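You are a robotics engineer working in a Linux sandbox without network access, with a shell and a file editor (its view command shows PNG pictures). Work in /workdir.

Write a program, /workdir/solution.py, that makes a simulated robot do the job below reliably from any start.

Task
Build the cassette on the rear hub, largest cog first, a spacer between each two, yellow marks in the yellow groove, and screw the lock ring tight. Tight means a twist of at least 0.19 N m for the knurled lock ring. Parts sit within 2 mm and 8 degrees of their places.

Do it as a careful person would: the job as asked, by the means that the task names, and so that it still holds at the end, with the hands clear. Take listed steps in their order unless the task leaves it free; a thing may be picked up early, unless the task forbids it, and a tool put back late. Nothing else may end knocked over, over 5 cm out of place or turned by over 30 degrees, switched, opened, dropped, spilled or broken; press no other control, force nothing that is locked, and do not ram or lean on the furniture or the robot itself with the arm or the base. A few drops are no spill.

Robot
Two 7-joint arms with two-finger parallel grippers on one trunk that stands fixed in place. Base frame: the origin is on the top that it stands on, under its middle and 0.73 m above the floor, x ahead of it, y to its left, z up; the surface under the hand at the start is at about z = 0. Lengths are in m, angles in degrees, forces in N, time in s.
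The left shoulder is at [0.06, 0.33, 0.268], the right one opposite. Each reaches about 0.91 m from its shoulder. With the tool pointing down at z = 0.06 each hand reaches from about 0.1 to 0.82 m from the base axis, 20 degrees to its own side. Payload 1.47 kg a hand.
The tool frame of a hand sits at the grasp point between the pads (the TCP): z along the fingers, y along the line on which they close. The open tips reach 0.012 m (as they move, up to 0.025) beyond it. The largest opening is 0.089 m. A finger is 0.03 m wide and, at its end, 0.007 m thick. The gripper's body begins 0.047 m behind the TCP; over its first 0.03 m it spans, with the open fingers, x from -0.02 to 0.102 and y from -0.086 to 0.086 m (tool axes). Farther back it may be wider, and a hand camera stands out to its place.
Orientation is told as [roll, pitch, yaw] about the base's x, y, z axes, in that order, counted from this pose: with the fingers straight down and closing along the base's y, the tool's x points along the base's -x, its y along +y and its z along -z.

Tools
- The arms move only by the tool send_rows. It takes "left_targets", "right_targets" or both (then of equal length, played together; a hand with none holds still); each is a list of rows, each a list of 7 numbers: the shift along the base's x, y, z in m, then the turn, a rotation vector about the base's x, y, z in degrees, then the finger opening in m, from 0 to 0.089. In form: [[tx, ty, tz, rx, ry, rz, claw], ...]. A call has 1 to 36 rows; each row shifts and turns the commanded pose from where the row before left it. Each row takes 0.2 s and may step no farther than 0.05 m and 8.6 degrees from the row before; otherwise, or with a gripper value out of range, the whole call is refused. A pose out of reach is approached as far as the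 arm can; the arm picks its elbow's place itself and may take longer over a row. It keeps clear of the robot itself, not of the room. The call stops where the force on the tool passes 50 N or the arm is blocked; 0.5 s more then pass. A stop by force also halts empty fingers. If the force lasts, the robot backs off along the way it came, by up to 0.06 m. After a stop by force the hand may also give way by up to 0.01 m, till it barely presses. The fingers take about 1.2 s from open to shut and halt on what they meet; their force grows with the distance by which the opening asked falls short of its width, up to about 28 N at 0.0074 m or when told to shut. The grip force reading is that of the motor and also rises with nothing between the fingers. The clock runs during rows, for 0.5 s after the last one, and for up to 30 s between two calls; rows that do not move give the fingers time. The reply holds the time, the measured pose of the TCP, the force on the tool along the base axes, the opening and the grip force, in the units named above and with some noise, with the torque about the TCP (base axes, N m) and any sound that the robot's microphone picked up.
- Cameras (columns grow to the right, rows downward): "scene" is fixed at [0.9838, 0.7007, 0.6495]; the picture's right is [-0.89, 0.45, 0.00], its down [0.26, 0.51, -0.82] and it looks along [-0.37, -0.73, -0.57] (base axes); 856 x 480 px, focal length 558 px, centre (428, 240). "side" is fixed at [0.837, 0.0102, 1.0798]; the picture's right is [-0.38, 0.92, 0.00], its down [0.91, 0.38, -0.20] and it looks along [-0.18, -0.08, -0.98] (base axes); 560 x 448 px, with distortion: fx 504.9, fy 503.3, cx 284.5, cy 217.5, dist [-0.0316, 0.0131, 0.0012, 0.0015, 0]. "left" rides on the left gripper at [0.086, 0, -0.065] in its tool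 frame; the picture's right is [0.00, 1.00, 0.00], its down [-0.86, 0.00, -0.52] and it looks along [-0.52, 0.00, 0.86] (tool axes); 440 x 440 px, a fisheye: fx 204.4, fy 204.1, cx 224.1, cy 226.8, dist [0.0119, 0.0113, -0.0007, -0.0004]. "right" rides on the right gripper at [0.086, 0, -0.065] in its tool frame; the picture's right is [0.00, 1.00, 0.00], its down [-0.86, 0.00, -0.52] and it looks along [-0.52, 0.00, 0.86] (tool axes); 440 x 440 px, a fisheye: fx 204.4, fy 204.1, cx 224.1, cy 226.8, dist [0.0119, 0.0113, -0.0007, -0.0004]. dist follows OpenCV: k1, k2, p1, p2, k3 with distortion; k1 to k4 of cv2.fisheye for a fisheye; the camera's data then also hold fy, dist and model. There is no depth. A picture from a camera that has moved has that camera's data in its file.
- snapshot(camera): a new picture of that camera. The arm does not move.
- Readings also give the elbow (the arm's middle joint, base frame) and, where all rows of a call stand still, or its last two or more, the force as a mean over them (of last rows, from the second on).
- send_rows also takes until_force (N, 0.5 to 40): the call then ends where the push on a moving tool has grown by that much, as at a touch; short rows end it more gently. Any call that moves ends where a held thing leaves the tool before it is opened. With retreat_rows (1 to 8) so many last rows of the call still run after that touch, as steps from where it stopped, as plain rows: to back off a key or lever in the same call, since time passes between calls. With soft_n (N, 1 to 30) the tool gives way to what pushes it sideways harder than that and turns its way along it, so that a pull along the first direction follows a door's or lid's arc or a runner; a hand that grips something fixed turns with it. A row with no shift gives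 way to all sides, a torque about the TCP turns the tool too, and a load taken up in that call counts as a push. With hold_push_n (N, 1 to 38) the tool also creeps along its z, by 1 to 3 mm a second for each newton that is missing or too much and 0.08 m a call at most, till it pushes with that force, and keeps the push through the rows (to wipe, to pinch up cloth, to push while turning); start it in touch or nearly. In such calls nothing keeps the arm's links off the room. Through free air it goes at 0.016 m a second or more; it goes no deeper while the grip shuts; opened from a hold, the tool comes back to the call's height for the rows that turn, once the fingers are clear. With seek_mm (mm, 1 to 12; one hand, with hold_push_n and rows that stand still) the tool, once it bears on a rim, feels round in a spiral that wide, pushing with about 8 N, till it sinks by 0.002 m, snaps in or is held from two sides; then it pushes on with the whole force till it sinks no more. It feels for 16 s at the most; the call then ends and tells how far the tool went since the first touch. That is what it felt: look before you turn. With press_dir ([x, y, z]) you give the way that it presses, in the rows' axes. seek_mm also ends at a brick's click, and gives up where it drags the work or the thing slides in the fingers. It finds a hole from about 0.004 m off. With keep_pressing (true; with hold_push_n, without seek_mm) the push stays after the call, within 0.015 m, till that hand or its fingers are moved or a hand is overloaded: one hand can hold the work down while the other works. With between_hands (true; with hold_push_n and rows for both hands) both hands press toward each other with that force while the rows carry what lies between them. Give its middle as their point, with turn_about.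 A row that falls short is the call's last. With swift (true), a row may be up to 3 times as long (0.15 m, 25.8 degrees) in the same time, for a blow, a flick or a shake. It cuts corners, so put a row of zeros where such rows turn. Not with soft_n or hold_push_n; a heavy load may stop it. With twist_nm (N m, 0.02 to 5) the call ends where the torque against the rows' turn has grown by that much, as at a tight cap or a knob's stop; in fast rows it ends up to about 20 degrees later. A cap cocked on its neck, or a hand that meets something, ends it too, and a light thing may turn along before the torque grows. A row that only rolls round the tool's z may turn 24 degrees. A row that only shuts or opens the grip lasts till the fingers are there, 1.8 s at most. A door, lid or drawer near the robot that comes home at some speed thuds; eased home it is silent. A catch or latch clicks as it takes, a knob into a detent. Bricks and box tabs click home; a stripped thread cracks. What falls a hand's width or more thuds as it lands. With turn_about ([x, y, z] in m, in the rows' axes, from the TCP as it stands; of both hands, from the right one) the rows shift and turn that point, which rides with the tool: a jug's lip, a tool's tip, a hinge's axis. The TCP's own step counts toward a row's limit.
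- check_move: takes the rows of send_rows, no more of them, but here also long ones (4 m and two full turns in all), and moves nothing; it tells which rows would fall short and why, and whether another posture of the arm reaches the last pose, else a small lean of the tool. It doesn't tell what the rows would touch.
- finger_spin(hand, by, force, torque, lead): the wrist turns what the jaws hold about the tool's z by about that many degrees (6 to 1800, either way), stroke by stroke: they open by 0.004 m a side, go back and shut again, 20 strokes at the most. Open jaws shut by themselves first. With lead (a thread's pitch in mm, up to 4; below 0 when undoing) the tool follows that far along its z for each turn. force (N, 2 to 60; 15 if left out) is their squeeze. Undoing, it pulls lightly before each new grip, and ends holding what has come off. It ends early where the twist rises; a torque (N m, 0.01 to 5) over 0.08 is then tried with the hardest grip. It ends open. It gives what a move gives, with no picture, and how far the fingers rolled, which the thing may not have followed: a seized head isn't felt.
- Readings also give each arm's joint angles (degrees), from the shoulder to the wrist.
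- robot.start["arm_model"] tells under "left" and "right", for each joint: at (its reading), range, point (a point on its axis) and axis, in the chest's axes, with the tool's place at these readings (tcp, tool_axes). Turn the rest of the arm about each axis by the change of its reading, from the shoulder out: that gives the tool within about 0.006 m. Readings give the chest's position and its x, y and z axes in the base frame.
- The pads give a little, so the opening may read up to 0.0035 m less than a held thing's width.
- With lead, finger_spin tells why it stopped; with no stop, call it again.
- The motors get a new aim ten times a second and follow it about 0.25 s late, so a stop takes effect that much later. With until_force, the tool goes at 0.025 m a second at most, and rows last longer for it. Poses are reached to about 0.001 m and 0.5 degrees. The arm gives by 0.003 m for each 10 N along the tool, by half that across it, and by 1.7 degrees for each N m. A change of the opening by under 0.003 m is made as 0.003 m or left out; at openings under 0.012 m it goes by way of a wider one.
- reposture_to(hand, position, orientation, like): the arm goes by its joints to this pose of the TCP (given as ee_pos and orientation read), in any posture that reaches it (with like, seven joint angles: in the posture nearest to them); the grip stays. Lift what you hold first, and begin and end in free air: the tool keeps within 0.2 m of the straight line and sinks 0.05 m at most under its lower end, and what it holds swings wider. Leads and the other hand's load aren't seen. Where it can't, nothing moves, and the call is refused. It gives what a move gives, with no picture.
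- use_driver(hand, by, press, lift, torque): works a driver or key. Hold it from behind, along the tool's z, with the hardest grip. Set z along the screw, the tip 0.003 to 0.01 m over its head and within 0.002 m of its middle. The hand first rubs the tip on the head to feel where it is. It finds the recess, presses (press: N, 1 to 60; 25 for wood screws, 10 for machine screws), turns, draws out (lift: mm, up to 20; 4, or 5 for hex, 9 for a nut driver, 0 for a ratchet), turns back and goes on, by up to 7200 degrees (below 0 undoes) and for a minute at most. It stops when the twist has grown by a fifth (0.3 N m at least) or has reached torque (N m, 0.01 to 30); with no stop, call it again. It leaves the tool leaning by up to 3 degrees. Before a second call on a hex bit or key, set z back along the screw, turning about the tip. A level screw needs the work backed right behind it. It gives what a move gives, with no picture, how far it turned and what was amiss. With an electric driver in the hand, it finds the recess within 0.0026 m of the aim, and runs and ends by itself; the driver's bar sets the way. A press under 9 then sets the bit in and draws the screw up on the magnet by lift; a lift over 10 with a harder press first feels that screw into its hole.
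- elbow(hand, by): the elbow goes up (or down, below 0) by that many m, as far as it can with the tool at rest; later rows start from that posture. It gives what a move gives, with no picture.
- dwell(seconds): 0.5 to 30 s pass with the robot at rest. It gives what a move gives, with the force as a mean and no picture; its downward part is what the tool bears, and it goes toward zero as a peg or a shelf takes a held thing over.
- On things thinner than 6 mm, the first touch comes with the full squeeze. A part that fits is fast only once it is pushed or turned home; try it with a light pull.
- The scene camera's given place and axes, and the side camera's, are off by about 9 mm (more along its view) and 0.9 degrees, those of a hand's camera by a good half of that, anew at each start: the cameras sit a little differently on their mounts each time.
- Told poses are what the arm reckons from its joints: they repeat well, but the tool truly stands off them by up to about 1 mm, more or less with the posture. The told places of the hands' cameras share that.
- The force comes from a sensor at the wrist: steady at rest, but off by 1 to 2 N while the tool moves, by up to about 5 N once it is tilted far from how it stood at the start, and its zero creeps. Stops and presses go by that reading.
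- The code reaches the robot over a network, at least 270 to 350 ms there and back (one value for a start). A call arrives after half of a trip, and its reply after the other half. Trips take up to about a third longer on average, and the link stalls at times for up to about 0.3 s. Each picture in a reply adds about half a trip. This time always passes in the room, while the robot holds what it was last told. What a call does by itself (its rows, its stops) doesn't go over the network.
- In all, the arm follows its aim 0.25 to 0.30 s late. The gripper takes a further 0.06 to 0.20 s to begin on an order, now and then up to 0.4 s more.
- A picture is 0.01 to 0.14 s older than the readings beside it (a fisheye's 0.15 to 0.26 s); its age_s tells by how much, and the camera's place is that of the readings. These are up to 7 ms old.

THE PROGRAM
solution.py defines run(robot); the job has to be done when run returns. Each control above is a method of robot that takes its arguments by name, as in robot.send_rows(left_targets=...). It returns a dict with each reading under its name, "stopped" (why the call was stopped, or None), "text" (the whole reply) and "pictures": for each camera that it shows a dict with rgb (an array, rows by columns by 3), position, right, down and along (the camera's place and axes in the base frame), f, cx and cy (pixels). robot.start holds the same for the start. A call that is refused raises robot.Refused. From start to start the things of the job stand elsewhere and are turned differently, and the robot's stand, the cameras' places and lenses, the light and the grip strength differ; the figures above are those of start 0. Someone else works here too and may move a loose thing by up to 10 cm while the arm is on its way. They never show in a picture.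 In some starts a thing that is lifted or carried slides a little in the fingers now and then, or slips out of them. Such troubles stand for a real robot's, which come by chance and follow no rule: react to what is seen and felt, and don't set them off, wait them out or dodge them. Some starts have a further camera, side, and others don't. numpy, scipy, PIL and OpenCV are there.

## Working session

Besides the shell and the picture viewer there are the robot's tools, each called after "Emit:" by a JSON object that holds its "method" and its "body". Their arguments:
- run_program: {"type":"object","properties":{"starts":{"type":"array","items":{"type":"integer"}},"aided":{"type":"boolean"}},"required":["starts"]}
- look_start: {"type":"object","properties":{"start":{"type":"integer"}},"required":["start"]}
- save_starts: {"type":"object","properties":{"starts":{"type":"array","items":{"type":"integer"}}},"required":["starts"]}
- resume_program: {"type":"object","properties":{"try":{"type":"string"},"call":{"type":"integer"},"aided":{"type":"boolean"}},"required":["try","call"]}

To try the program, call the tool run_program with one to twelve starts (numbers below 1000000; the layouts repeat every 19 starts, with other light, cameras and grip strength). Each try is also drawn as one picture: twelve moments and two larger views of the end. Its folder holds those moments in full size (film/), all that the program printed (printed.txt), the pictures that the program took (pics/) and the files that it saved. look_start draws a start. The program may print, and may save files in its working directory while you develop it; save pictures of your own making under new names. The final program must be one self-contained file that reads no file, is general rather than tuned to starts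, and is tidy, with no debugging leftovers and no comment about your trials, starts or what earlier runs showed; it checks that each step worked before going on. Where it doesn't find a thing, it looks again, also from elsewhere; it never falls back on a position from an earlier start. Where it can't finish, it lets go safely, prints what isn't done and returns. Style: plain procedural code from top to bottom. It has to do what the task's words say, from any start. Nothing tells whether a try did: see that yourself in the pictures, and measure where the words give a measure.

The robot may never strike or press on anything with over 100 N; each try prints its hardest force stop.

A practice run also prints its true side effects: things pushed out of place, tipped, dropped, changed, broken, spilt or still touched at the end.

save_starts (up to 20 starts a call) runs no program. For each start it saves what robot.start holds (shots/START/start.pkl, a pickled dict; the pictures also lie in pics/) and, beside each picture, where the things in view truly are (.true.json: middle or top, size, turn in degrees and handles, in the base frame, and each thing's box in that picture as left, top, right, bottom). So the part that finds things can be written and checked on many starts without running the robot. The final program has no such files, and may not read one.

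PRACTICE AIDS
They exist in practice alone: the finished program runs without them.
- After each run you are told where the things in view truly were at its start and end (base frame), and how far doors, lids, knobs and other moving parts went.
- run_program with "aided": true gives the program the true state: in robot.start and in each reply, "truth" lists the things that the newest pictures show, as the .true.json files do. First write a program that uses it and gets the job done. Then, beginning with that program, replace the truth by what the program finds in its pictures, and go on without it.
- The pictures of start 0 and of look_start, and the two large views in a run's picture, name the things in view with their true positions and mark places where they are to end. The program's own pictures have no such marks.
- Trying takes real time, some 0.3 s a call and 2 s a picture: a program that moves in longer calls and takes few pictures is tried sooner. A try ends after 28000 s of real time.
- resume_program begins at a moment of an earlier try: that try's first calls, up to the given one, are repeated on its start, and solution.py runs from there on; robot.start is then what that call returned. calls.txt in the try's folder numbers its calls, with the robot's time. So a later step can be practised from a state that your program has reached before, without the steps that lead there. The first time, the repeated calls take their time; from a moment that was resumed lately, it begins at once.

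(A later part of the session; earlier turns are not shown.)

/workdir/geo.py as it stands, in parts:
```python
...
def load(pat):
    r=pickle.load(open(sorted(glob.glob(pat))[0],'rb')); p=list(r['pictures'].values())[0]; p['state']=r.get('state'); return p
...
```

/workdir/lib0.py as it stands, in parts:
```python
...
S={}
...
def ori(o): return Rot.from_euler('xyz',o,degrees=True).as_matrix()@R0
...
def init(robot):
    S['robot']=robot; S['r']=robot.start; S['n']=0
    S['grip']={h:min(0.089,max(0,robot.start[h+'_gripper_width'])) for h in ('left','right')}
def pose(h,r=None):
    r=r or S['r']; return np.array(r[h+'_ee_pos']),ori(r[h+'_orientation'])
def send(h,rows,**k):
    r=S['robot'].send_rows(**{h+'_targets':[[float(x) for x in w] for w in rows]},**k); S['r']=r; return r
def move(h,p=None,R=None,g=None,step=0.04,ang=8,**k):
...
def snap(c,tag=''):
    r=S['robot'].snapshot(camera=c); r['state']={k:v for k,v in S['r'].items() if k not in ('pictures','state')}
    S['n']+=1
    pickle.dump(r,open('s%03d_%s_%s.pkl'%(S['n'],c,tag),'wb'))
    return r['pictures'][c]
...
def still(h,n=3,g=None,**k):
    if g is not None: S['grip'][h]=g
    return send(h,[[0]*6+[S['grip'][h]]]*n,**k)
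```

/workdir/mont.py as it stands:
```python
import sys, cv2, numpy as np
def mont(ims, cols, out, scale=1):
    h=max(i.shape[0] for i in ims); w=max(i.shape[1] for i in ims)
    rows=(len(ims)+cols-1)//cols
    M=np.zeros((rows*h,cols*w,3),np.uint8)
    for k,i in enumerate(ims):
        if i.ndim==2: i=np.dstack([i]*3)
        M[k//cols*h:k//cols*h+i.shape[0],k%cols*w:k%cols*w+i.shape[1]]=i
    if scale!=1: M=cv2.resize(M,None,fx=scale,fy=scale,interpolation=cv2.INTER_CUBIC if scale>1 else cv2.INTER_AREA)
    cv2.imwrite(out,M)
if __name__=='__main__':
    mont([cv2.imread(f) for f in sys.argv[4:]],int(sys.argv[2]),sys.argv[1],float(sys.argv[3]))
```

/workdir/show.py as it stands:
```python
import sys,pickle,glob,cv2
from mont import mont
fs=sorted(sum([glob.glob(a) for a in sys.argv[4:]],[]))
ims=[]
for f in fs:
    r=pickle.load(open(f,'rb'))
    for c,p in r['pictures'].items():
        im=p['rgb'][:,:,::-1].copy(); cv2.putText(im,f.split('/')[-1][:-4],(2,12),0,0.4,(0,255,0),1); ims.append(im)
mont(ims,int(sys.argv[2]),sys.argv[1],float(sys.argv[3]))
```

Emit:
{"method": "run_program", "body": {"starts": [0], "aided": true}}

```text
start 0: the program ran to its end; ended at 111 s after 70 calls; force stops 0; side effects: none; picture: runs/006_start0/film.png
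truly, at the start (base frame, m): rear hub middle [0.543, 0.049, 0.068], turned 93.0 degrees; twenty eight tooth cog middle [0.437, -0.306, 0.067], turned -88.0 degrees; twenty four tooth cog middle [0.489, -0.305, 0.059], turned -88.0 degrees; twenty one tooth cog middle [0.645, -0.3, 0.053], turned -88.0 degrees; eighteen tooth cog middle [0.541, -0.303, 0.047], turned -88.0 degrees; sixteen tooth cog middle [0.593, -0.301, 0.043], turned -88.0 degrees; fourteen tooth cog middle [0.445, -0.176, 0.022], turned 127.0 degrees; thirteen tooth cog middle [0.629, -0.17, 0.022], turned 42.0 degrees; twelve tooth cog middle [0.537, -0.173, 0.022], turned 162.0 degrees; cassette spacer middle [0.638, 0.207, 0.023], turned 94.0 degrees; cassette spacer middle [0.633, 0.287, 0.023], turned 94.0 degrees; cassette spacer middle [0.627, 0.367, 0.023], turned 94.0 degrees; cassette spacer middle [0.559, 0.201, 0.023], turned 94.0 degrees; cassette spacer middle [0.553, 0.281, 0.023], turned 94.0 degrees; cassette spacer middle [0.547, 0.361, 0.023], turned 94.0 degrees; cassette spacer middle [0.479, 0.196, 0.023], turned 94.0 degrees
truly, at the end (base frame, m): rear hub middle [0.543, 0.049, 0.068], turned 93.0 degrees; twenty eight tooth cog middle [0.437, -0.306, 0.067], turned -88.0 degrees; twenty four tooth cog middle [0.489, -0.305, 0.059], turned -88.0 degrees; twenty one tooth cog middle [0.645, -0.3, 0.053], turned -88.0 degrees; eighteen tooth cog middle [0.541, -0.303, 0.047], turned -88.0 degrees; sixteen tooth cog middle [0.593, -0.301, 0.043], turned -88.0 degrees; fourteen tooth cog middle [0.445, -0.176, 0.022], turned 127.0 degrees; thirteen tooth cog middle [0.629, -0.17, 0.022], turned 42.0 degrees; twelve tooth cog middle [0.537, -0.173, 0.022], turned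 162.0 degrees; cassette spacer middle [0.638, 0.207, 0.023], turned 94.0 degrees; cassette spacer middle [0.633, 0.287, 0.023], turned 94.0 degrees; cassette spacer middle [0.627, 0.367, 0.023], turned 94.0 degrees; cassette spacer middle [0.559, 0.201, 0.023], turned 94.0 degrees; cassette spacer middle [0.553, 0.281, 0.023], turned 94.0 degrees; cassette spacer middle [0.547, 0.361, 0.023], turned 94.0 degrees; cassette spacer middle [0.479, 0.196, 0.023], turned 94.0 degrees
.1, 6.4, 1.9] [-0.03, -0.03, -0.01]
push [0.5436, 0.0796, 0.1362] [-3.4, 9.1, 2.7] [-0.03, -0.05, -0.05]
[{'name': 'rear hub', 'centre': [0.543, 0.049, 0.068], 'size': [0.13, 0.13, 0.136], 'yaw': 93.0, 'tilt': 0, 'foot_top_z': [0.0, 0.136]}]
ee_pos=[0.5444, 0.0994, 0.2566] orientation=[89.8, 0.2, 179.9] force=[-1.2, 0.5, -0.2] torque=[-0.04, -0.03, 0.23] gripper_width=0.0 finger_force=22.5 joint angles=[-40.7, 27.3, 43.9, 118.8, 77.4, 76.1, -47.8] t=85.0 stop=None
ee_pos=[0.5431, 0.0991, 0.2556] orientation=[-95.1, -89.8, 5.0] force=[-1.5, 0.6, 0.1] torque=[0.01, -0.03, 0.25] gripper_width=0.0 finger_force=22.8 joint angles=[-38.2, 26.2, 40.9, 119.1, 78.7, 77.6, 42.1] t=88.5 stop=None
ee_pos=[0.543, 0.0994, 0.256] orientation=[-89.8, 0.2, 0.0] force=[-1.4, 0.5, -0.2] torque=[-0.03, -0.04, 0.25] gripper_width=0.0 finger_force=22.0 joint angles=[-34.5, 24.7, 36.5, 119.0, 79.9, 79.4, 131.9] t=92.3 stop=None
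ee_pos=[0.5429, 0.1185, 0.1261] orientation=[-89.9, 0.0, -0.1] force=[-1.2, 0.9, -0.2] torque=[-0.03, -0.04, 0.23] gripper_width=0.0 finger_force=22.5 joint angles=[-32.0, 43.9, 31.4, 114.6, 72.6, 75.0, 119.8] t=94.0 stop=None
rest 95.7 [0.5429, 0.1185, 0.1262] [-89.8, 0.0, -0.1] [-1.6, 0.5, -0.1]
rest 96.8 [0.5429, 0.1185, 0.1262] [-89.8, 0.0, -0.1] [-1.7, 0.7, -0.3]
rest 97.8 [0.543, 0.1185, 0.1262] [-89.8, 0.0, -0.1] [-1.5, 0.9, 0.2]
rest 98.9 [0.5429, 0.1185, 0.1262] [-89.8, 0.0, -0.1] [-1.4, 0.3, 0.0]
rest 100.0 [0.5429, 0.1185, 0.1262] [-89.8, 0.0, -0.1] [-1.7, 0.2, -0.2]
rest 101.1 [0.5429, 0.1185, 0.1262] [-89.8, 0.0, -0.1] [-1.5, 0.4, -0.2]
rest 102.2 [0.5429, 0.1185, 0.1262] [-89.8, 0.0, -0.1] [-1.6, 0.3, 0.1]
rest 103.2 [0.5429, 0.1185, 0.1262] [-89.8, 0.0, -0.1] [-1.4, 0.3, 0.3]
ee_pos=[0.5428, 0.1187, 0.2559] orientation=[-89.6, 0.1, 0.0] force=[-1.1, 0.6, -0.3] torque=[-0.05, -0.03, 0.2] gripper_width=0.0 finger_force=22.9 joint angles=[-36.5, 24.6, 35.9, 118.9, 78.0, 81.2, 132.1] t=104.9 stop=None
move err left 0.0184 27.8 clock: 110.7
left_ee_pos: [0.5435, 0.2306, 0.2559]
left_orientation: [-3.9, 19.0, 159.3]
left_force: [-0.6, 0.4, 0.3]
left_torque: [-0.04, -0.08, -0.01]
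left_gripper_width: 0.0
left_finger_force: 22.6
left_joint angles: [5.9, 16.4, 8.3, 89.8, 175.3, -54.6, 175.5]
left_elbow: [0.1912, 0.3092, 0.534]

ee_pos=[0.5435, 0.2306, 0.2559] orientation=[-3.9, 19.0, 159.3] force=[-0.6, 0.4, 0.3] torque=[-0.04, -0.08, -0.01] gripper_width=0.0 finger_force=22.6 joint angles=[5.9, 16.4, 8.3, 89.8, 175.3, -54.6, 175.5] t=110.7 stop=None
```

```bash
cd /workdir; cut -c1-280 runs/006_start0/printed.txt; python3 show.py v/a.png 2 1.1 'runs/006_start0/s*scene*'
```

```text
ee_pos=[0.55, 0.2496, 0.2497] orientation=[-0.2, -0.2, -179.9] force=[-0.1, 0.1, 0.0] torque=[-0.01, 0.0, 0.0] gripper_width=0.0888 finger_force=0.1 joint angles=[-22.4, 5.3, 33.0, 107.9, -3.3, 67.8, 11.8] t=6.7 stop=None
rest 7.8 [0.5499, 0.25, 0.25] [-0.2, -0.1, -180.0] [-0.6, -0.3, 0.2] [0.4501, -0.2991, 0.2996]
rest 8.9 [0.5499, 0.25, 0.25] [-0.2, -0.1, -180.0] [-0.5, -0.2, -0.2] [0.4501, -0.2991, 0.2996]
rest 9.9 [0.5499, 0.25, 0.25] [-0.2, -0.1, -180.0] [-0.5, -0.2, 0.0] [0.4501, -0.2991, 0.2996]
rest 11.0 [0.5499, 0.25, 0.25] [-0.2, -0.1, -180.0] [-0.3, 0.0, -0.1] [0.4501, -0.2991, 0.2996]
rest 12.1 [0.5499, 0.25, 0.25] [-0.2, -0.1, -180.0] [-0.3, -0.1, -0.1] [0.4501, -0.2991, 0.2996]
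rest 13.2 [0.5499, 0.25, 0.25] [-0.2, -0.1, -180.0] [-0.3, -0.1, 0.1] [0.4501, -0.2991, 0.2996]
rest 14.4 [0.5499, 0.25, 0.25] [-0.2, -0.1, -180.0] [-0.2, -0.3, 0.3] [0.4501, -0.2991, 0.2996]
rest 15.4 [0.5499, 0.25, 0.25] [-0.2, -0.1, -180.0] [-0.2, 0.0, 0.1] [0.4501, -0.2991, 0.2996]
rest 16.6 [0.5499, 0.25, 0.25] [-0.2, -0.1, -180.0] [-0.3, -0.1, 0.0] [0.4501, -0.2991, 0.2996]
rest 17.6 [0.5499, 0.25, 0.25] [-0.2, -0.1, -180.0] [-0.4, 0.3, 0.0] [0.4501, -0.2991, 0.2996]
rest 18.8 [0.5499, 0.25, 0.25] [-0.2, -0.1, -180.0] [-0.2, 0.1, -0.3] [0.4501, -0.2991, 0.2996]
rest 19.8 [0.5499, 0.25, 0.25] [-0.2, -0.1, -180.0] [-0.2, 0.1, -0.1] [0.4501, -0.2991, 0.2996]
step 0.0002 20.9 [0.5499, 0.25, 0.25] [-0.2, -0.1, -180.0] [-0.2, 0.0, 0.1]
step 0.0002 21.9 [0.5499, 0.25, 0.25] [-0.2, -0.1, -180.0] [-0.1, 0.0, 0.0]
step 0.0002 23.0 [0.5508, 0.2498, 0.25] [-0.2, -0.2, -180.0] [-0.4, 0.4, 0.0]
step 0.0002 24.1 [0.5508, 0.2496, 0.2501] [-0.2, -0.1, -180.0] [-0.3, -0.1, 0.0]
step 0.0002 25.1 [0.5508, 0.2496, 0.2501] [-0.2, -0.1, -180.0] [-0.4, 0.1, 0.0]
step 0.0002 26.2 [0.5508, 0.2496, 0.2501] [-0.2, -0.1, -180.0] [0.1, 0.2, 0.0]
step 0.0002 27.2 [0.5508, 0.2496, 0.2501] [-0.2, -0.1, -180.0] [-0.2, 0.2, 0.0]
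step 0.0002 28.3 [0.5508, 0.2496, 0.2501] [-0.2, -0.1, -180.0] [0.0, 0.2, 0.0]
step -0.0002 29.4 [0.5508, 0.2496, 0.2501] [-0.2, -0.1, -180.0] [0.0, 0.3, 0.2]
step -0.0002 30.5 [0.5508, 0.2496, 0.2501] [-0.2, -0.1, -180.0] [-0.2, 0.5, 0.1]
step -0.0002 31.5 [0.5508, 0.2496, 0.2501] [-0.2, -0.1, -180.0] [-0.1, 0.0, 0.1]
step -0.0002 32.6 [0.5508, 0.2496, 0.2501] [-0.2, -0.1, -180.0] [-0.3, 0.1, 0.1]
step -0.0002 33.7 [0.5508, 0.2495, 0.2501] [-0.2, -0.1, -180.0] [-0.2, 0.1, 0.0]
step -0.0002 34.8 [0.5508, 0.2496, 0.2501] [-0.2, -0.1, -180.0] [-0.4, 0.3, 0.2]
step -0.0002 35.8 [0.55, 0.2501, 0.2498] [-0.2, -0.1, -180.0] [-0.5, 0.2, 0.1]
step -0.0002 36.9 [0.55, 0.25, 0.2498] [-0.2, -0.1, -180.0] [-0.2, 0.4, 0.3]
step 0.0005 38.0 [0.55, 0.25, 0.2498] [-0.2, -0.1, -180.0] [-0.3, 0.3, 0.4]
step 0.0005 39.1 [0.551, 0.2496, 0.2499] [-0.2, -0.1, 180.0] [0.0, 0.3, 0.2]
step 0.0005 40.1 [0.551, 0.2497, 0.2499] [-0.2, -0.1, -180.0] [0.0, 0.0, 0.2]
step -0.001 41.2 [0.551, 0.2497, 0.2499] [-0.2, -0.1, -180.0] [-0.4, 0.1, 0.3]
step -0.001 42.3 [0.5496, 0.2502, 0.2499] [-0.2, -0.1, -180.0] [-0.1, 0.2, 0.4]
dwell 46.2 [0.5496, 0.2502, 0.2498] [-0.2, -0.1, -180.0] [0.2, 0.2, 0.1]
dwell 50.1 [0.5496, 0.2502, 0.2498] [-0.2, -0.1, -180.0] [0.2, 0.3, 0.0]
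dwell 53.9 [0.5496, 0.2502, 0.2498] [-0.2, -0.1, -180.0] [-0.1, 0.0, 0.3]
dwell 57.7 [0.5496, 0.2502, 0.2498] [-0.2, -0.1, -180.0] [-0.1, 0.4, 0.1]
clock: 57.7
left_ee_pos: [0.5496, 0.2502, 0.2498]
left_orientation: [-0.2, -0.1, -180.0]
left_force: [-0.1, 0.4, 0.1]
left_mean force: [-0.08, 0.27, 0.12]
left_torque: [-0.05, -0.01, 0.0]
left_gripper_width: 0.0888
left_finger_force: 0.1
left_joint angles: [-22.4, 5.2, 32.9, 108.1, -3.2, 67.8, 11.7]
left_elbow: [0.1361, 0.3301, 0.5558]
right_ee_pos: [0.4501, -0.2991, 0.2996]
right_orientation: [0.0, 0.0, 0.0]
right_force: [0.1, 0.2, -0.1]
right_mean force: [0.16, 0.22, -0.1]
right_torque: [-0.03, 0.02, 0.0]
right_gripper_width: 0.0888
right_finger_force: 0.0
right_joint angles: [46.4, -21.5, -35.5, 122.2, -12.7, 76.0, -164.0]
right_elbow: [0.035, -0.4001, 0.5559]
chest position: [0.0, -0.0001, 0.268]
chest axes: [[1.0, 0.0, 0.0], [0.0, 1.0, 0.0], [0.0, 0.0, 1.0]]
STOP stopped in row 13 (left hand): the force on the tool changed by as much as was asked; the commanded pose now lies on the row's line, as far along as the tool got
move err left 0.0156 0.1 clock: 66.4
left_ee_pos: [0.5437, 0.0796, 0.1361]
left_orientation: [0.1, 0.2, -180.0]
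left_force: [-0.1, 0.7, -0.2]
left_torque: [-0.04, -0.05, 0.0]
left_gripper_width: 0.0
left_finger_force: 22.6
left_joint angles: [-6.0, 24.0, 37.5, 106.9, -17.6, 54.8, 39.4]
left_elbow: [0.22, 0.3148, 0.519]
righ
ee_pos=[0.5437, 0.0796, 0.1361] orientation=[0.1, 0.2, -180.0] force=[-0.1, 0.7, -0.2] torque=[-0.04, -0.05, 0.0] gripper_width=0.0 finger_force=22.6 joint angles=[-6.0, 24.0, 37.5, 106.9, -17.6, 54.8, 39.4] t=66.4 stop=stopped in row 13 (left hand): the force on the tool changed
push [0.5436, 0.0796, 0.1361] [-0.3, 0.5, 0.0] [-0.06, -0.03, 0.0]
push [0.5436, 0.0796, 0.1361] [0.5, 2.8, 0.3] [-0.06, -0.06, 0.01]
push [0.5436, 0.0796, 0.1361] [0.6, 2.6, 0.1] [-0.02, -0.05, 0.01]
push [0.5436, 0.0796, 0.1361] [-1.5, 5.3, 1.6] [-0.03, -0.04, -0.02]
push [0.5436, 0.0796, 0.1361] [-1.7, 5.0, 1.3] [0.01, -0.08, -0.02]
push [0.5436, 0.0796, 0.1361] [-1.1, 6.1, 1.5] [0.01, -0.04, -0.01]
push [0.5436, 0.0796, 0.1361] [-1.1, 6.4, 1.9] [-0.03, -0.03, -0.01]
push [0.5436, 0.0796, 0.1362] [-3.4, 9.1, 2.7] [-0.03, -0.05, -0.05]
[{'name': 'rear hub', 'centre': [0.543, 0.049, 0.068], 'size': [0.13, 0.13, 0.136], 'yaw': 93.0, 'tilt': 0, 'foot_top_z': [0.0, 0.136]}]
ee_pos=[0.5444, 0.0994, 0.2566] orientation=[89.8, 0.2, 179.9] force=[-1.2, 0.5, -0.2] torque=[-0.04, -0.03, 0.23] gripper_width=0.0 finger_force=22.5 joint angles=[-40.7, 27.3, 43.9, 118.8, 77.4, 76.1, -47.8] t=85.0 stop=None
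ee_pos=[0.5431, 0.0991, 0.2556] orientation=[-95.1, -89.8, 5.0] force=[-1.5, 0.6, 0.1] torque=[0.01, -0.03, 0.25] gripper_width=0.0 finger_force=22.8 joint angles=[-38.2, 26.2, 40.9, 119.1, 78.7, 77.6, 42.1] t=88.5 stop=None
ee_pos=[0.543, 0.0994, 0.256] orientation=[-89.8, 0.2, 0.0] force=[-1.4, 0.5, -0.2] torque=[-0.03, -0.04, 0.25] gripper_width=0.0 finger_force=22.0 joint angles=[-34.5, 24.7, 36.5, 119.0, 79.9, 79.4, 131.9] t=92.3 stop=None
ee_pos=[0.5429, 0.1185, 0.1261] orientation=[-89.9, 0.0, -0.1] force=[-1.2, 0.9, -0.2] torque=[-0.03, -0.04, 0.23] gripper_width=0.0 finger_force=22.5 joint angles=[-32.0, 43.9, 31.4, 114.6, 72.6, 75.0, 119.8] t=94.0 stop=None
rest 95.7 [0.5429, 0.1185, 0.1262] [-89.8, 0.0, -0.1] [-1.6, 0.5, -0.1]
rest 96.8 [0.5429, 0.1185, 0.1262] [-89.8, 0.0, -0.1] [-1.7, 0.7, -0.3]
rest 97.8 [0.543, 0.1185, 0.1262] [-89.8, 0.0, -0.1] [-1.5, 0.9, 0.2]
rest 98.9 [0.5429, 0.1185, 0.1262] [-89.8, 0.0, -0.1] [-1.4, 0.3, 0.0]
rest 100.0 [0.5429, 0.1185, 0.1262] [-89.8, 0.0, -0.1] [-1.7, 0.2, -0.2]
rest 101.1 [0.5429, 0.1185, 0.1262] [-89.8, 0.0, -0.1] [-1.5, 0.4, -0.2]
rest 102.2 [0.5429, 0.1185, 0.1262] [-89.8, 0.0, -0.1] [-1.6, 0.3, 0.1]
rest 103.2 [0.5429, 0.1185, 0.1262] [-89.8, 0.0, -0.1] [-1.4, 0.3, 0.3]
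ee_pos=[0.5428, 0.1187, 0.2559] orientation=[-89.6, 0.1, 0.0] force=[-1.1, 0.6, -0.3] torque=[-0.05, -0.03, 0.2] gripper_width=0.0 finger_force=22.9 joint angles=[-36.5, 24.6, 35.9, 118.9, 78.0, 81.2, 132.1] t=104.9 stop=None
move err left 0.0184 27.8 clock: 110.7
left_ee_pos: [0.5435, 0.2306, 0.2559]
left_orientation: [-3.9, 19.0, 159.3]
left_force: [-0.6, 0.4, 0.3]
left_torque: [-0.04, -0.08, -0.01]
left_gripper_width: 0.0
left_finger_force: 22.6
left_joint angles: [5.9, 16.4, 8.3, 89.8, 175.3, -54.6, 175.5]
left_elbow: [0.1912, 0.3092, 0.534]

ee_pos=[0.5435, 0.2306, 0.2559] orientation=[-3.9, 19.0, 159.3] force=[-0.6, 0.4, 0.3] torque=[-0.04, -0.08, -0.01] gripper_width=0.0 finger_force=22.6 joint angles=[5.9, 16.4, 8.3, 89.8, 175.3, -54.6, 175.5] t=110.7 stop=None
```

View /workdir/v/a.png

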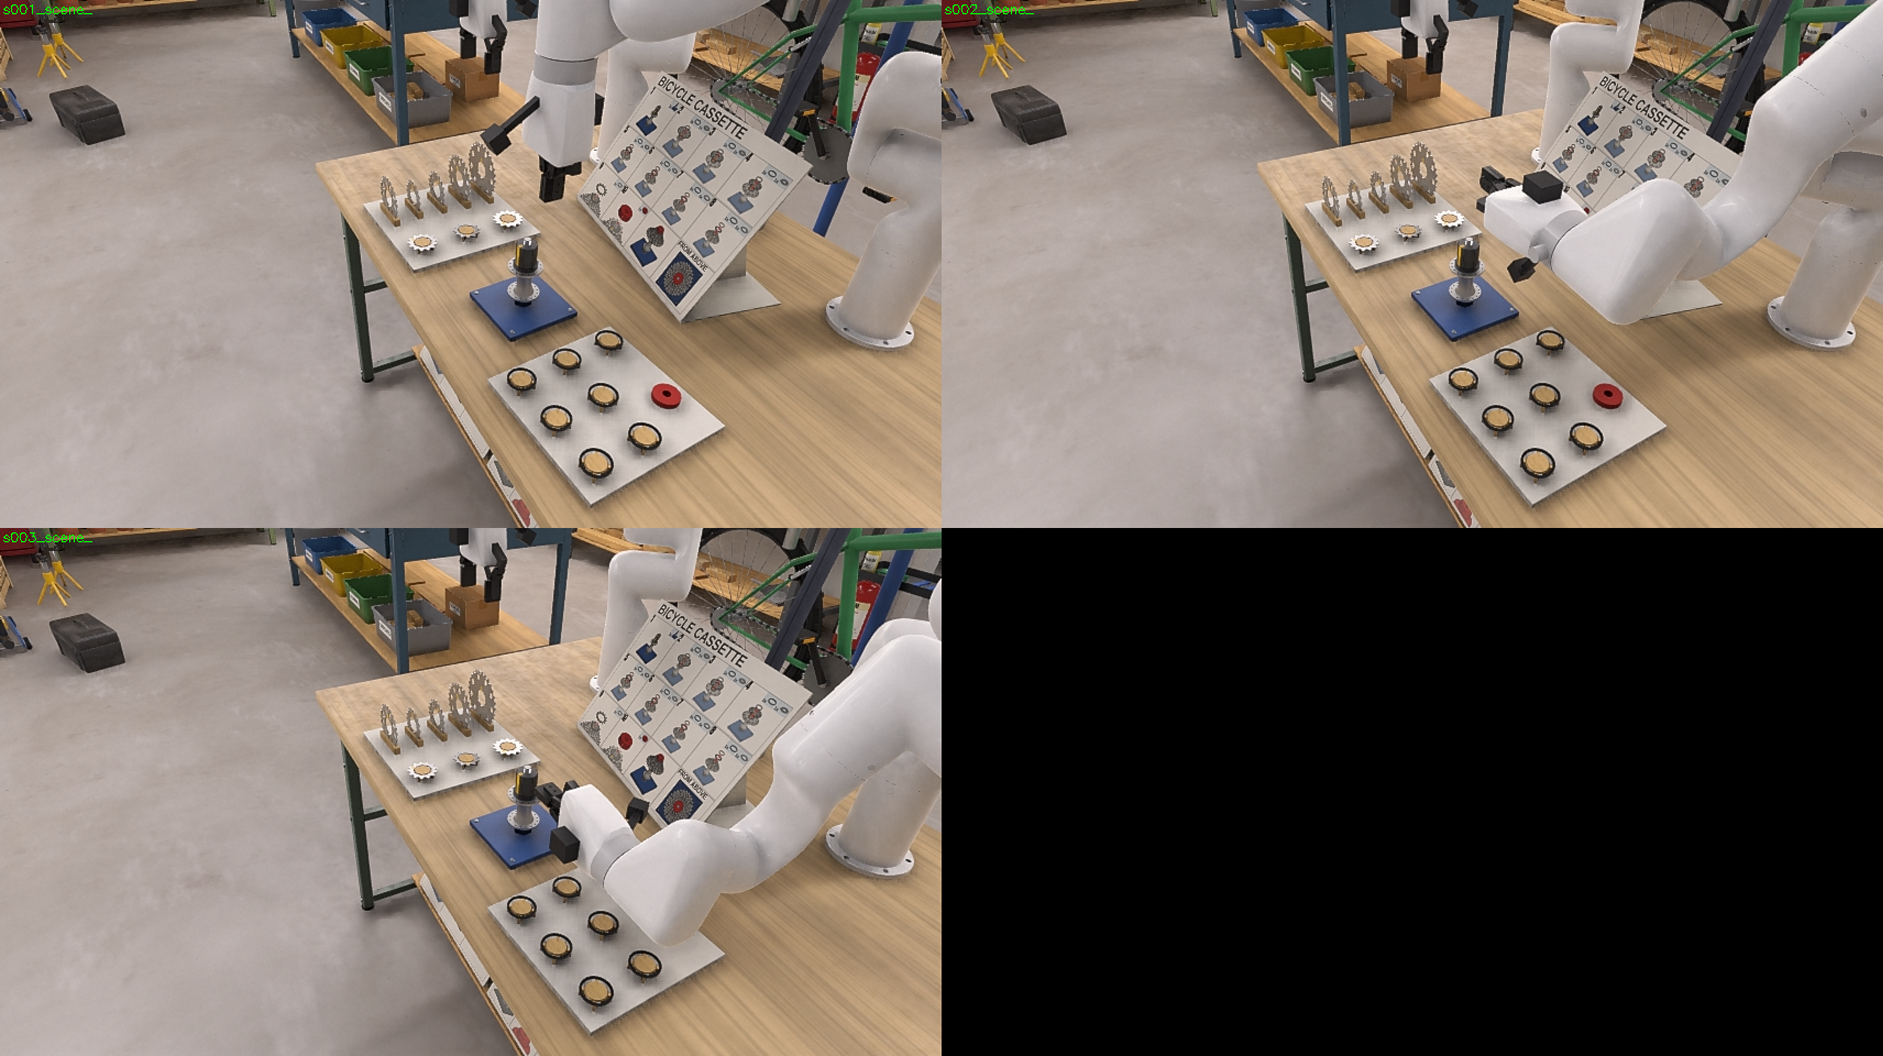

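```bash
cd /workdir; cat >> lib0.py <<'E'
def tip(w): return float(np.interp(w,[0,0.02,0.04,0.05,0.06,0.07,0.089],[0.0247,0.0253,0.0243,0.0232,0.0213,0.0188,0.0125]))
def repost(h,p,o,like):
    r=S['robot'].reposture_to(hand=h,position=list(map(float,p)),orientation=list(map(float,o)),like=like); S['r']=r; return r
def fine(h,p,R=None,tol=0.0002,tries=4,log=False):
    for i in range(tries):
        p0,Ra=pose(h); d=np.array(p)-p0
        w=np.zeros(3) if R is None else Rot.from_matrix(R@Ra.T).as_rotvec(degrees=True)
        if log: print('   fine',(d*1000).round(1),w.round(1))
        if np.linalg.norm(d[:2])<tol: break
        k=np.array([0.002,0.002,0.002])
        send(h,[list(d+k)+list(w)+[S['grip'][h]],[0]*6+[S['grip'][h]],list(-k)+[0,0,0,S['grip'][h]],[0]*6+[S['grip'][h]]])
def probe(h,dz,f=3,step=0.001):
    n=int(round(dz/step))
    return send(h,[[0,0,-step,0,0,0,S['grip'][h]]]*n,until_force=f)
def short(r,h): return f"p={r[h+'_ee_pos']} o={r[h+'_orientation']} f={r[h+'_force']} t={r[h+'_torque']} w={r[h+'_gripper_width']} ff={r[h+'_finger_force']} {'STOP' if r['stopped'] else ''}"
E
cat > t.py <<'E'
def run(robot):
    init(robot)
    hub=np.array([0.543,0.049,0.126])
    move('right',[0.45,-0.3,0.3],ori([0,0,0]))
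    repost('left',[0.55,0.25,0.25],[0,0,180],[-5,30,10,90,0,60,0])
    R=ori([0,0,184])
    move('left',[0.553,0.281,0.07],R,g=0.055); fine('left',[0.553,0.281,0.06],R,log=True); snap('left','pre')
    move('left',[0.553,0.281,0.0185+tip(0.042)])
    r=still('left',1,g=0.0); print(short(r,'left')); snap('left','grip')
    r=move('left',[0.553,0.281,0.2]); snap('left','held')
    z0=0.126+0.003-0.0025+tip(0.042)
    move('left',[0.543,0.049,0.2]); snap('left','hub')
    move('left',[0.543,0.049,z0]); snap('left','hub')
    for dx,dy in [(0,0),(1,0),(2,0),(-1,0),(-2,0),(0,1),(0,2),(0,-1),(0,-2)]:
        p=[0.543+dx/1000,0.049+dy/1000,z0]
        move('left',p); fine('left',p,R,log=True); a=pose('left')[0]
        r=probe('left',0.009); print(dx,dy,a,short(r,'left'))
        if not r['stopped']: print('      ',short(still('left'),'left'))
        snap('left',f'in{dx}_{dy}')
        move('left',pose('left')[0]*[1,1,0]+[0,0,z0])
E
cat lib0.py t.py > solution.py
```

```text
(no output)
```

Emit:
{"method": "run_program", "body": {"starts": [0], "aided": true}}

```text
start 0: the program ran to its end; ended at 106 s after 74 calls; force stops 0; side effects: cs spacer4 is still touched; picture: runs/007_start0/film.png
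truly, at the start (base frame, m): rear hub middle [0.543, 0.049, 0.068], turned 93.0 degrees; twenty eight tooth cog middle [0.437, -0.306, 0.067], turned -88.0 degrees; twenty four tooth cog middle [0.489, -0.305, 0.059], turned -88.0 degrees; twenty one tooth cog middle [0.645, -0.3, 0.053], turned -88.0 degrees; eighteen tooth cog middle [0.541, -0.303, 0.047], turned -88.0 degrees; sixteen tooth cog middle [0.593, -0.301, 0.043], turned -88.0 degrees; fourteen tooth cog middle [0.445, -0.176, 0.022], turned 127.0 degrees; thirteen tooth cog middle [0.629, -0.17, 0.022], turned 42.0 degrees; twelve tooth cog middle [0.537, -0.173, 0.022], turned 162.0 degrees; cassette spacer middle [0.638, 0.207, 0.023], turned 94.0 degrees; cassette spacer middle [0.633, 0.287, 0.023], turned 94.0 degrees; cassette spacer middle [0.627, 0.367, 0.023], turned 94.0 degrees; cassette spacer middle [0.559, 0.201, 0.023], turned 94.0 degrees; cassette spacer middle [0.553, 0.281, 0.023], turned 94.0 degrees; cassette spacer middle [0.547, 0.361, 0.023], turned 94.0 degrees; cassette spacer middle [0.479, 0.196, 0.023], turned 94.0 degrees
truly, at the end (base frame, m): rear hub middle [0.543, 0.049, 0.068], turned 93.0 degrees; twenty eight tooth cog middle [0.437, -0.306, 0.067], turned -88.0 degrees; twenty four tooth cog middle [0.489, -0.305, 0.059], turned -88.0 degrees; twenty one tooth cog middle [0.645, -0.3, 0.053], turned -88.0 degrees; eighteen tooth cog middle [0.541, -0.303, 0.047], turned -88.0 degrees; sixteen tooth cog middle [0.593, -0.301, 0.043], turned -88.0 degrees; fourteen tooth cog middle [0.445, -0.176, 0.022], turned 127.0 degrees; thirteen tooth cog middle [0.629, -0.17, 0.022], turned 42.0 degrees; twelve tooth cog middle [0.537, -0.173, 0.022], turned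 162.0 degrees; cassette spacer middle [0.638, 0.207, 0.023], turned 94.0 degrees; cassette spacer middle [0.633, 0.287, 0.023], turned 94.0 degrees; cassette spacer middle [0.627, 0.367, 0.023], turned 94.0 degrees; cassette spacer middle [0.559, 0.201, 0.023], turned 94.0 degrees; cassette spacer middle [0.542, 0.047, 0.13], turned 94.0 degrees; cassette spacer middle [0.547, 0.361, 0.023], turned 94.0 degrees; cassette spacer middle [0.479, 0.196, 0.023], turned 94.0 degrees
1 -0.1  0.3] [-0.   0.1  0.1]
0 0 [0.5429 0.0491 0.1503] p=[0.5439, 0.0494, 0.1409] o=[-0.1, 0.1, -176.1] f=[1.5, 0.5, -0.1] t=[-0.02, -0.03, 0.0] w=0.0422 ff=27.5 STOP
   fine [-0.1 -0.3 -0.5] [-0.   0.1 -0. ]
   fine [ 0.1 -0.3  0.6] [-0.   0.1  0.1]
   fine [-0.4 -0.2 -0.4] [-0.   0.1  0.1]
   fine [ 0.   0.5 -0.5] [-0.   0.1  0.1]
1 0 [0.5438 0.0496 0.1504] p=[0.5439, 0.049, 0.141] o=[0.0, -0.2, -175.8] f=[-0.2, 0.3, 0.1] t=[-0.04, -0.03, 0.01] w=0.0422 ff=27.9 
       p=[0.544, 0.049, 0.1413] o=[0.1, -0.1, -175.8] f=[-0.1, 0.2, 0.1] t=[-0.02, -0.01, 0.01] w=0.0422 ff=26.8 
   fine [ 0.2  0.6 -0.4] [ 0.1 -0.1 -0.2]
   fine [-0.4 -1.2  0.3] [ 0.  -0.1 -0.2]
   fine [ 0.3  0.8 -0. ] [ 0.1 -0.1  0.3]
   fine [-0.5 -0.4  0.1] [ 0.  -0.1 -0.2]
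2 0 [0.5445 0.0488 0.1505] p=[0.5443, 0.0489, 0.1474] o=[-0.4, 0.1, -176.3] f=[-0.6, 0.6, -0.1] t=[-0.03, -0.01, 0.01] w=0.0422 ff=27.7 STOP
   fine [-0.1  0.   0.1] [-0.4  0.1  0.3]
-1 0 [0.5421 0.049  0.1505] p=[0.5424, 0.0485, 0.1488] o=[-0.4, 0.1, -176.3] f=[0.1, 0.1, 0.4] t=[-0.04, -0.05, 0.01] w=0.0422 ff=27.0 STOP
   fine [-0.2 -0.3 -0. ] [-0.4  0.1  0.3]
   fine [ 0.1 -0.1 -0.1] [ 0.  -0.2 -0.2]
-2 0 [0.5409 0.0491 0.1507] p=[0.5412, 0.0487, 0.1489] o=[0.0, -0.1, -175.8] f=[-0.2, 0.0, 0.6] t=[0.0, -0.03, 0.0] w=0.0422 ff=27.8 STOP
   fine [ 0.  -0.4  1.1] [ 0.1 -0.2 -0.2]
   fine [ 0.5 -0.3 -1. ] [ 0.  -0.1 -0.2]
   fine [-0.4  0.3  0.4] [0.3 0.3 0.3]
   fine [0.6 0.1 0.2] [-0.4  0.1 -0.2]
0 1 [0.5429 0.0499 0.1506] p=[0.544, 0.0497, 0.1414] o=[0.1, -0.1, -176.3] f=[-0.4, 0.3, -0.1] t=[-0.06, -0.07, 0.0] w=0.0422 ff=27.4 
       p=[0.544, 0.0496, 0.1416] o=[0.1, -0.1, -176.3] f=[-0.3, 0.4, 0.1] t=[-0.06, -0.05, 0.0] w=0.0422 ff=27.4 
   fine [-0.1  0.1 -0. ] [ 0.1 -0.1  0.3]
0 2 [0.5431 0.0509 0.1506] p=[0.5437, 0.0498, 0.1468] o=[0.3, 0.0, -176.3] f=[-0.3, -0.6, -0.4] t=[-0.03, -0.13, 0.01] w=0.0422 ff=27.3 STOP
   fine [-0.2  0.1 -0.4] [0.3 0.  0.3]
   fine [-0.1 -0.2  0.8] [ 0.3  0.  -0.2]
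   fine [ 0.3  0.4 -0.8] [-0.4 -0.2 -0.2]
   fine [ 0.  -0.5  0.5] [-0.1  0.2  0.3]
0 -1 [0.5427 0.0475 0.1511] p=[0.543, 0.0476, 0.1487] o=[0.3, 0.0, -175.8] f=[-0.5, 0.4, 0.7] t=[-0.05, -0.07, 0.0] w=0.0422 ff=27.3 STOP
   fine [ 0.1 -0.4 -0. ] [ 0.3  0.  -0.2]
   fine [-0.3 -0.1 -0. ] [-0.4 -0.2 -0.2]
   fine [-0.3  0.   0.2] [ 0.3 -0.1  0.3]
   fine [0.6 0.5 0.4] [-0.2  0.1 -0.2]
0 -2 [0.543  0.0471 0.1507] p=[0.5434, 0.0468, 0.1488] o=[0.2, -0.1, -176.3] f=[-0.1, 0.6, 0.6] t=[-0.11, -0.03, 0.0] w=0.0422 ff=27.3 STOP
```

```bash
cd /workdir; cut -c1-280 runs/007_start0/printed.txt; cat > crop.py <<'E'
import sys,pickle,glob,cv2,numpy as np
from mont import mont
out,cols,x,y,w,sz,gam=sys.argv[1],int(sys.argv[2]),int(sys.argv[3]),int(sys.argv[4]),int(sys.argv[5]),int(sys.argv[6]),float(sys.argv[7])
fs=sum([sorted(glob.glob(a)) for a in sys.argv[8:]],[])
ims=[]
for f in fs:
    r=pickle.load(open(f,'rb'))
    for c,p in r['pictures'].items():
        im=((p['rgb'][:,:,::-1]/255.)**gam*255).astype(np.uint8)
        im=cv2.resize(cv2.getRectSubPix(im,(2*w,2*w),(x-.5,y-.5)),(sz,sz),interpolation=cv2.INTER_CUBIC); cv2.putText(im,f.split('/')[-1][:-4],(2,14),0,0.5,(0,255,0),1); ims.append(im)
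mont(ims,cols,out)
E
python3 crop.py v/a.png 5 224 280 70 380 0.7 'runs/007_start0/s*left*'
```

```text
   fine [ 0.5 -0.3 -9.8] [ 0.2  0.  -0. ]
   fine [ 0.  -0.2 -0.6] [0.2 0.  0.1]
p=[0.5537, 0.2815, 0.0428] o=[0.2, 0.0, -176.1] f=[-0.3, -0.1, 0.4] t=[-0.02, -0.04, 0.01] w=0.0422 ff=27.4 
   fine [-0.3 -0.2 -0.2] [-0.   0.1 -0. ]
   fine [ 0.1 -0.1  0.3] [-0.   0.1  0.1]
0 0 [0.5429 0.0491 0.1503] p=[0.5439, 0.0494, 0.1409] o=[-0.1, 0.1, -176.1] f=[1.5, 0.5, -0.1] t=[-0.02, -0.03, 0.0] w=0.0422 ff=27.5 STOP
   fine [-0.1 -0.3 -0.5] [-0.   0.1 -0. ]
   fine [ 0.1 -0.3  0.6] [-0.   0.1  0.1]
   fine [-0.4 -0.2 -0.4] [-0.   0.1  0.1]
   fine [ 0.   0.5 -0.5] [-0.   0.1  0.1]
1 0 [0.5438 0.0496 0.1504] p=[0.5439, 0.049, 0.141] o=[0.0, -0.2, -175.8] f=[-0.2, 0.3, 0.1] t=[-0.04, -0.03, 0.01] w=0.0422 ff=27.9 
       p=[0.544, 0.049, 0.1413] o=[0.1, -0.1, -175.8] f=[-0.1, 0.2, 0.1] t=[-0.02, -0.01, 0.01] w=0.0422 ff=26.8 
   fine [ 0.2  0.6 -0.4] [ 0.1 -0.1 -0.2]
   fine [-0.4 -1.2  0.3] [ 0.  -0.1 -0.2]
   fine [ 0.3  0.8 -0. ] [ 0.1 -0.1  0.3]
   fine [-0.5 -0.4  0.1] [ 0.  -0.1 -0.2]
2 0 [0.5445 0.0488 0.1505] p=[0.5443, 0.0489, 0.1474] o=[-0.4, 0.1, -176.3] f=[-0.6, 0.6, -0.1] t=[-0.03, -0.01, 0.01] w=0.0422 ff=27.7 STOP
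   fine [-0.1  0.   0.1] [-0.4  0.1  0.3]
-1 0 [0.5421 0.049  0.1505] p=[0.5424, 0.0485, 0.1488] o=[-0.4, 0.1, -176.3] f=[0.1, 0.1, 0.4] t=[-0.04, -0.05, 0.01] w=0.0422 ff=27.0 STOP
   fine [-0.2 -0.3 -0. ] [-0.4  0.1  0.3]
   fine [ 0.1 -0.1 -0.1] [ 0.  -0.2 -0.2]
-2 0 [0.5409 0.0491 0.1507] p=[0.5412, 0.0487, 0.1489] o=[0.0, -0.1, -175.8] f=[-0.2, 0.0, 0.6] t=[0.0, -0.03, 0.0] w=0.0422 ff=27.8 STOP
   fine [ 0.  -0.4  1.1] [ 0.1 -0.2 -0.2]
   fine [ 0.5 -0.3 -1. ] [ 0.  -0.1 -0.2]
   fine [-0.4  0.3  0.4] [0.3 0.3 0.3]
   fine [0.6 0.1 0.2] [-0.4  0.1 -0.2]
0 1 [0.5429 0.0499 0.1506] p=[0.544, 0.0497, 0.1414] o=[0.1, -0.1, -176.3] f=[-0.4, 0.3, -0.1] t=[-0.06, -0.07, 0.0] w=0.0422 ff=27.4 
       p=[0.544, 0.0496, 0.1416] o=[0.1, -0.1, -176.3] f=[-0.3, 0.4, 0.1] t=[-0.06, -0.05, 0.0] w=0.0422 ff=27.4 
   fine [-0.1  0.1 -0. ] [ 0.1 -0.1  0.3]
0 2 [0.5431 0.0509 0.1506] p=[0.5437, 0.0498, 0.1468] o=[0.3, 0.0, -176.3] f=[-0.3, -0.6, -0.4] t=[-0.03, -0.13, 0.01] w=0.0422 ff=27.3 STOP
   fine [-0.2  0.1 -0.4] [0.3 0.  0.3]
   fine [-0.1 -0.2  0.8] [ 0.3  0.  -0.2]
   fine [ 0.3  0.4 -0.8] [-0.4 -0.2 -0.2]
   fine [ 0.  -0.5  0.5] [-0.1  0.2  0.3]
0 -1 [0.5427 0.0475 0.1511] p=[0.543, 0.0476, 0.1487] o=[0.3, 0.0, -175.8] f=[-0.5, 0.4, 0.7] t=[-0.05, -0.07, 0.0] w=0.0422 ff=27.3 STOP
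   fine [ 0.1 -0.4 -0. ] [ 0.3  0.  -0.2]
   fine [-0.3 -0.1 -0. ] [-0.4 -0.2 -0.2]
   fine [-0.3  0.   0.2] [ 0.3 -0.1  0.3]
   fine [0.6 0.5 0.4] [-0.2  0.1 -0.2]
0 -2 [0.543  0.0471 0.1507] p=[0.5434, 0.0468, 0.1488] o=[0.2, -0.1, -176.3] f=[-0.1, 0.6, 0.6] t=[-0.11, -0.03, 0.0] w=0.0422 ff=27.3 STOP
```

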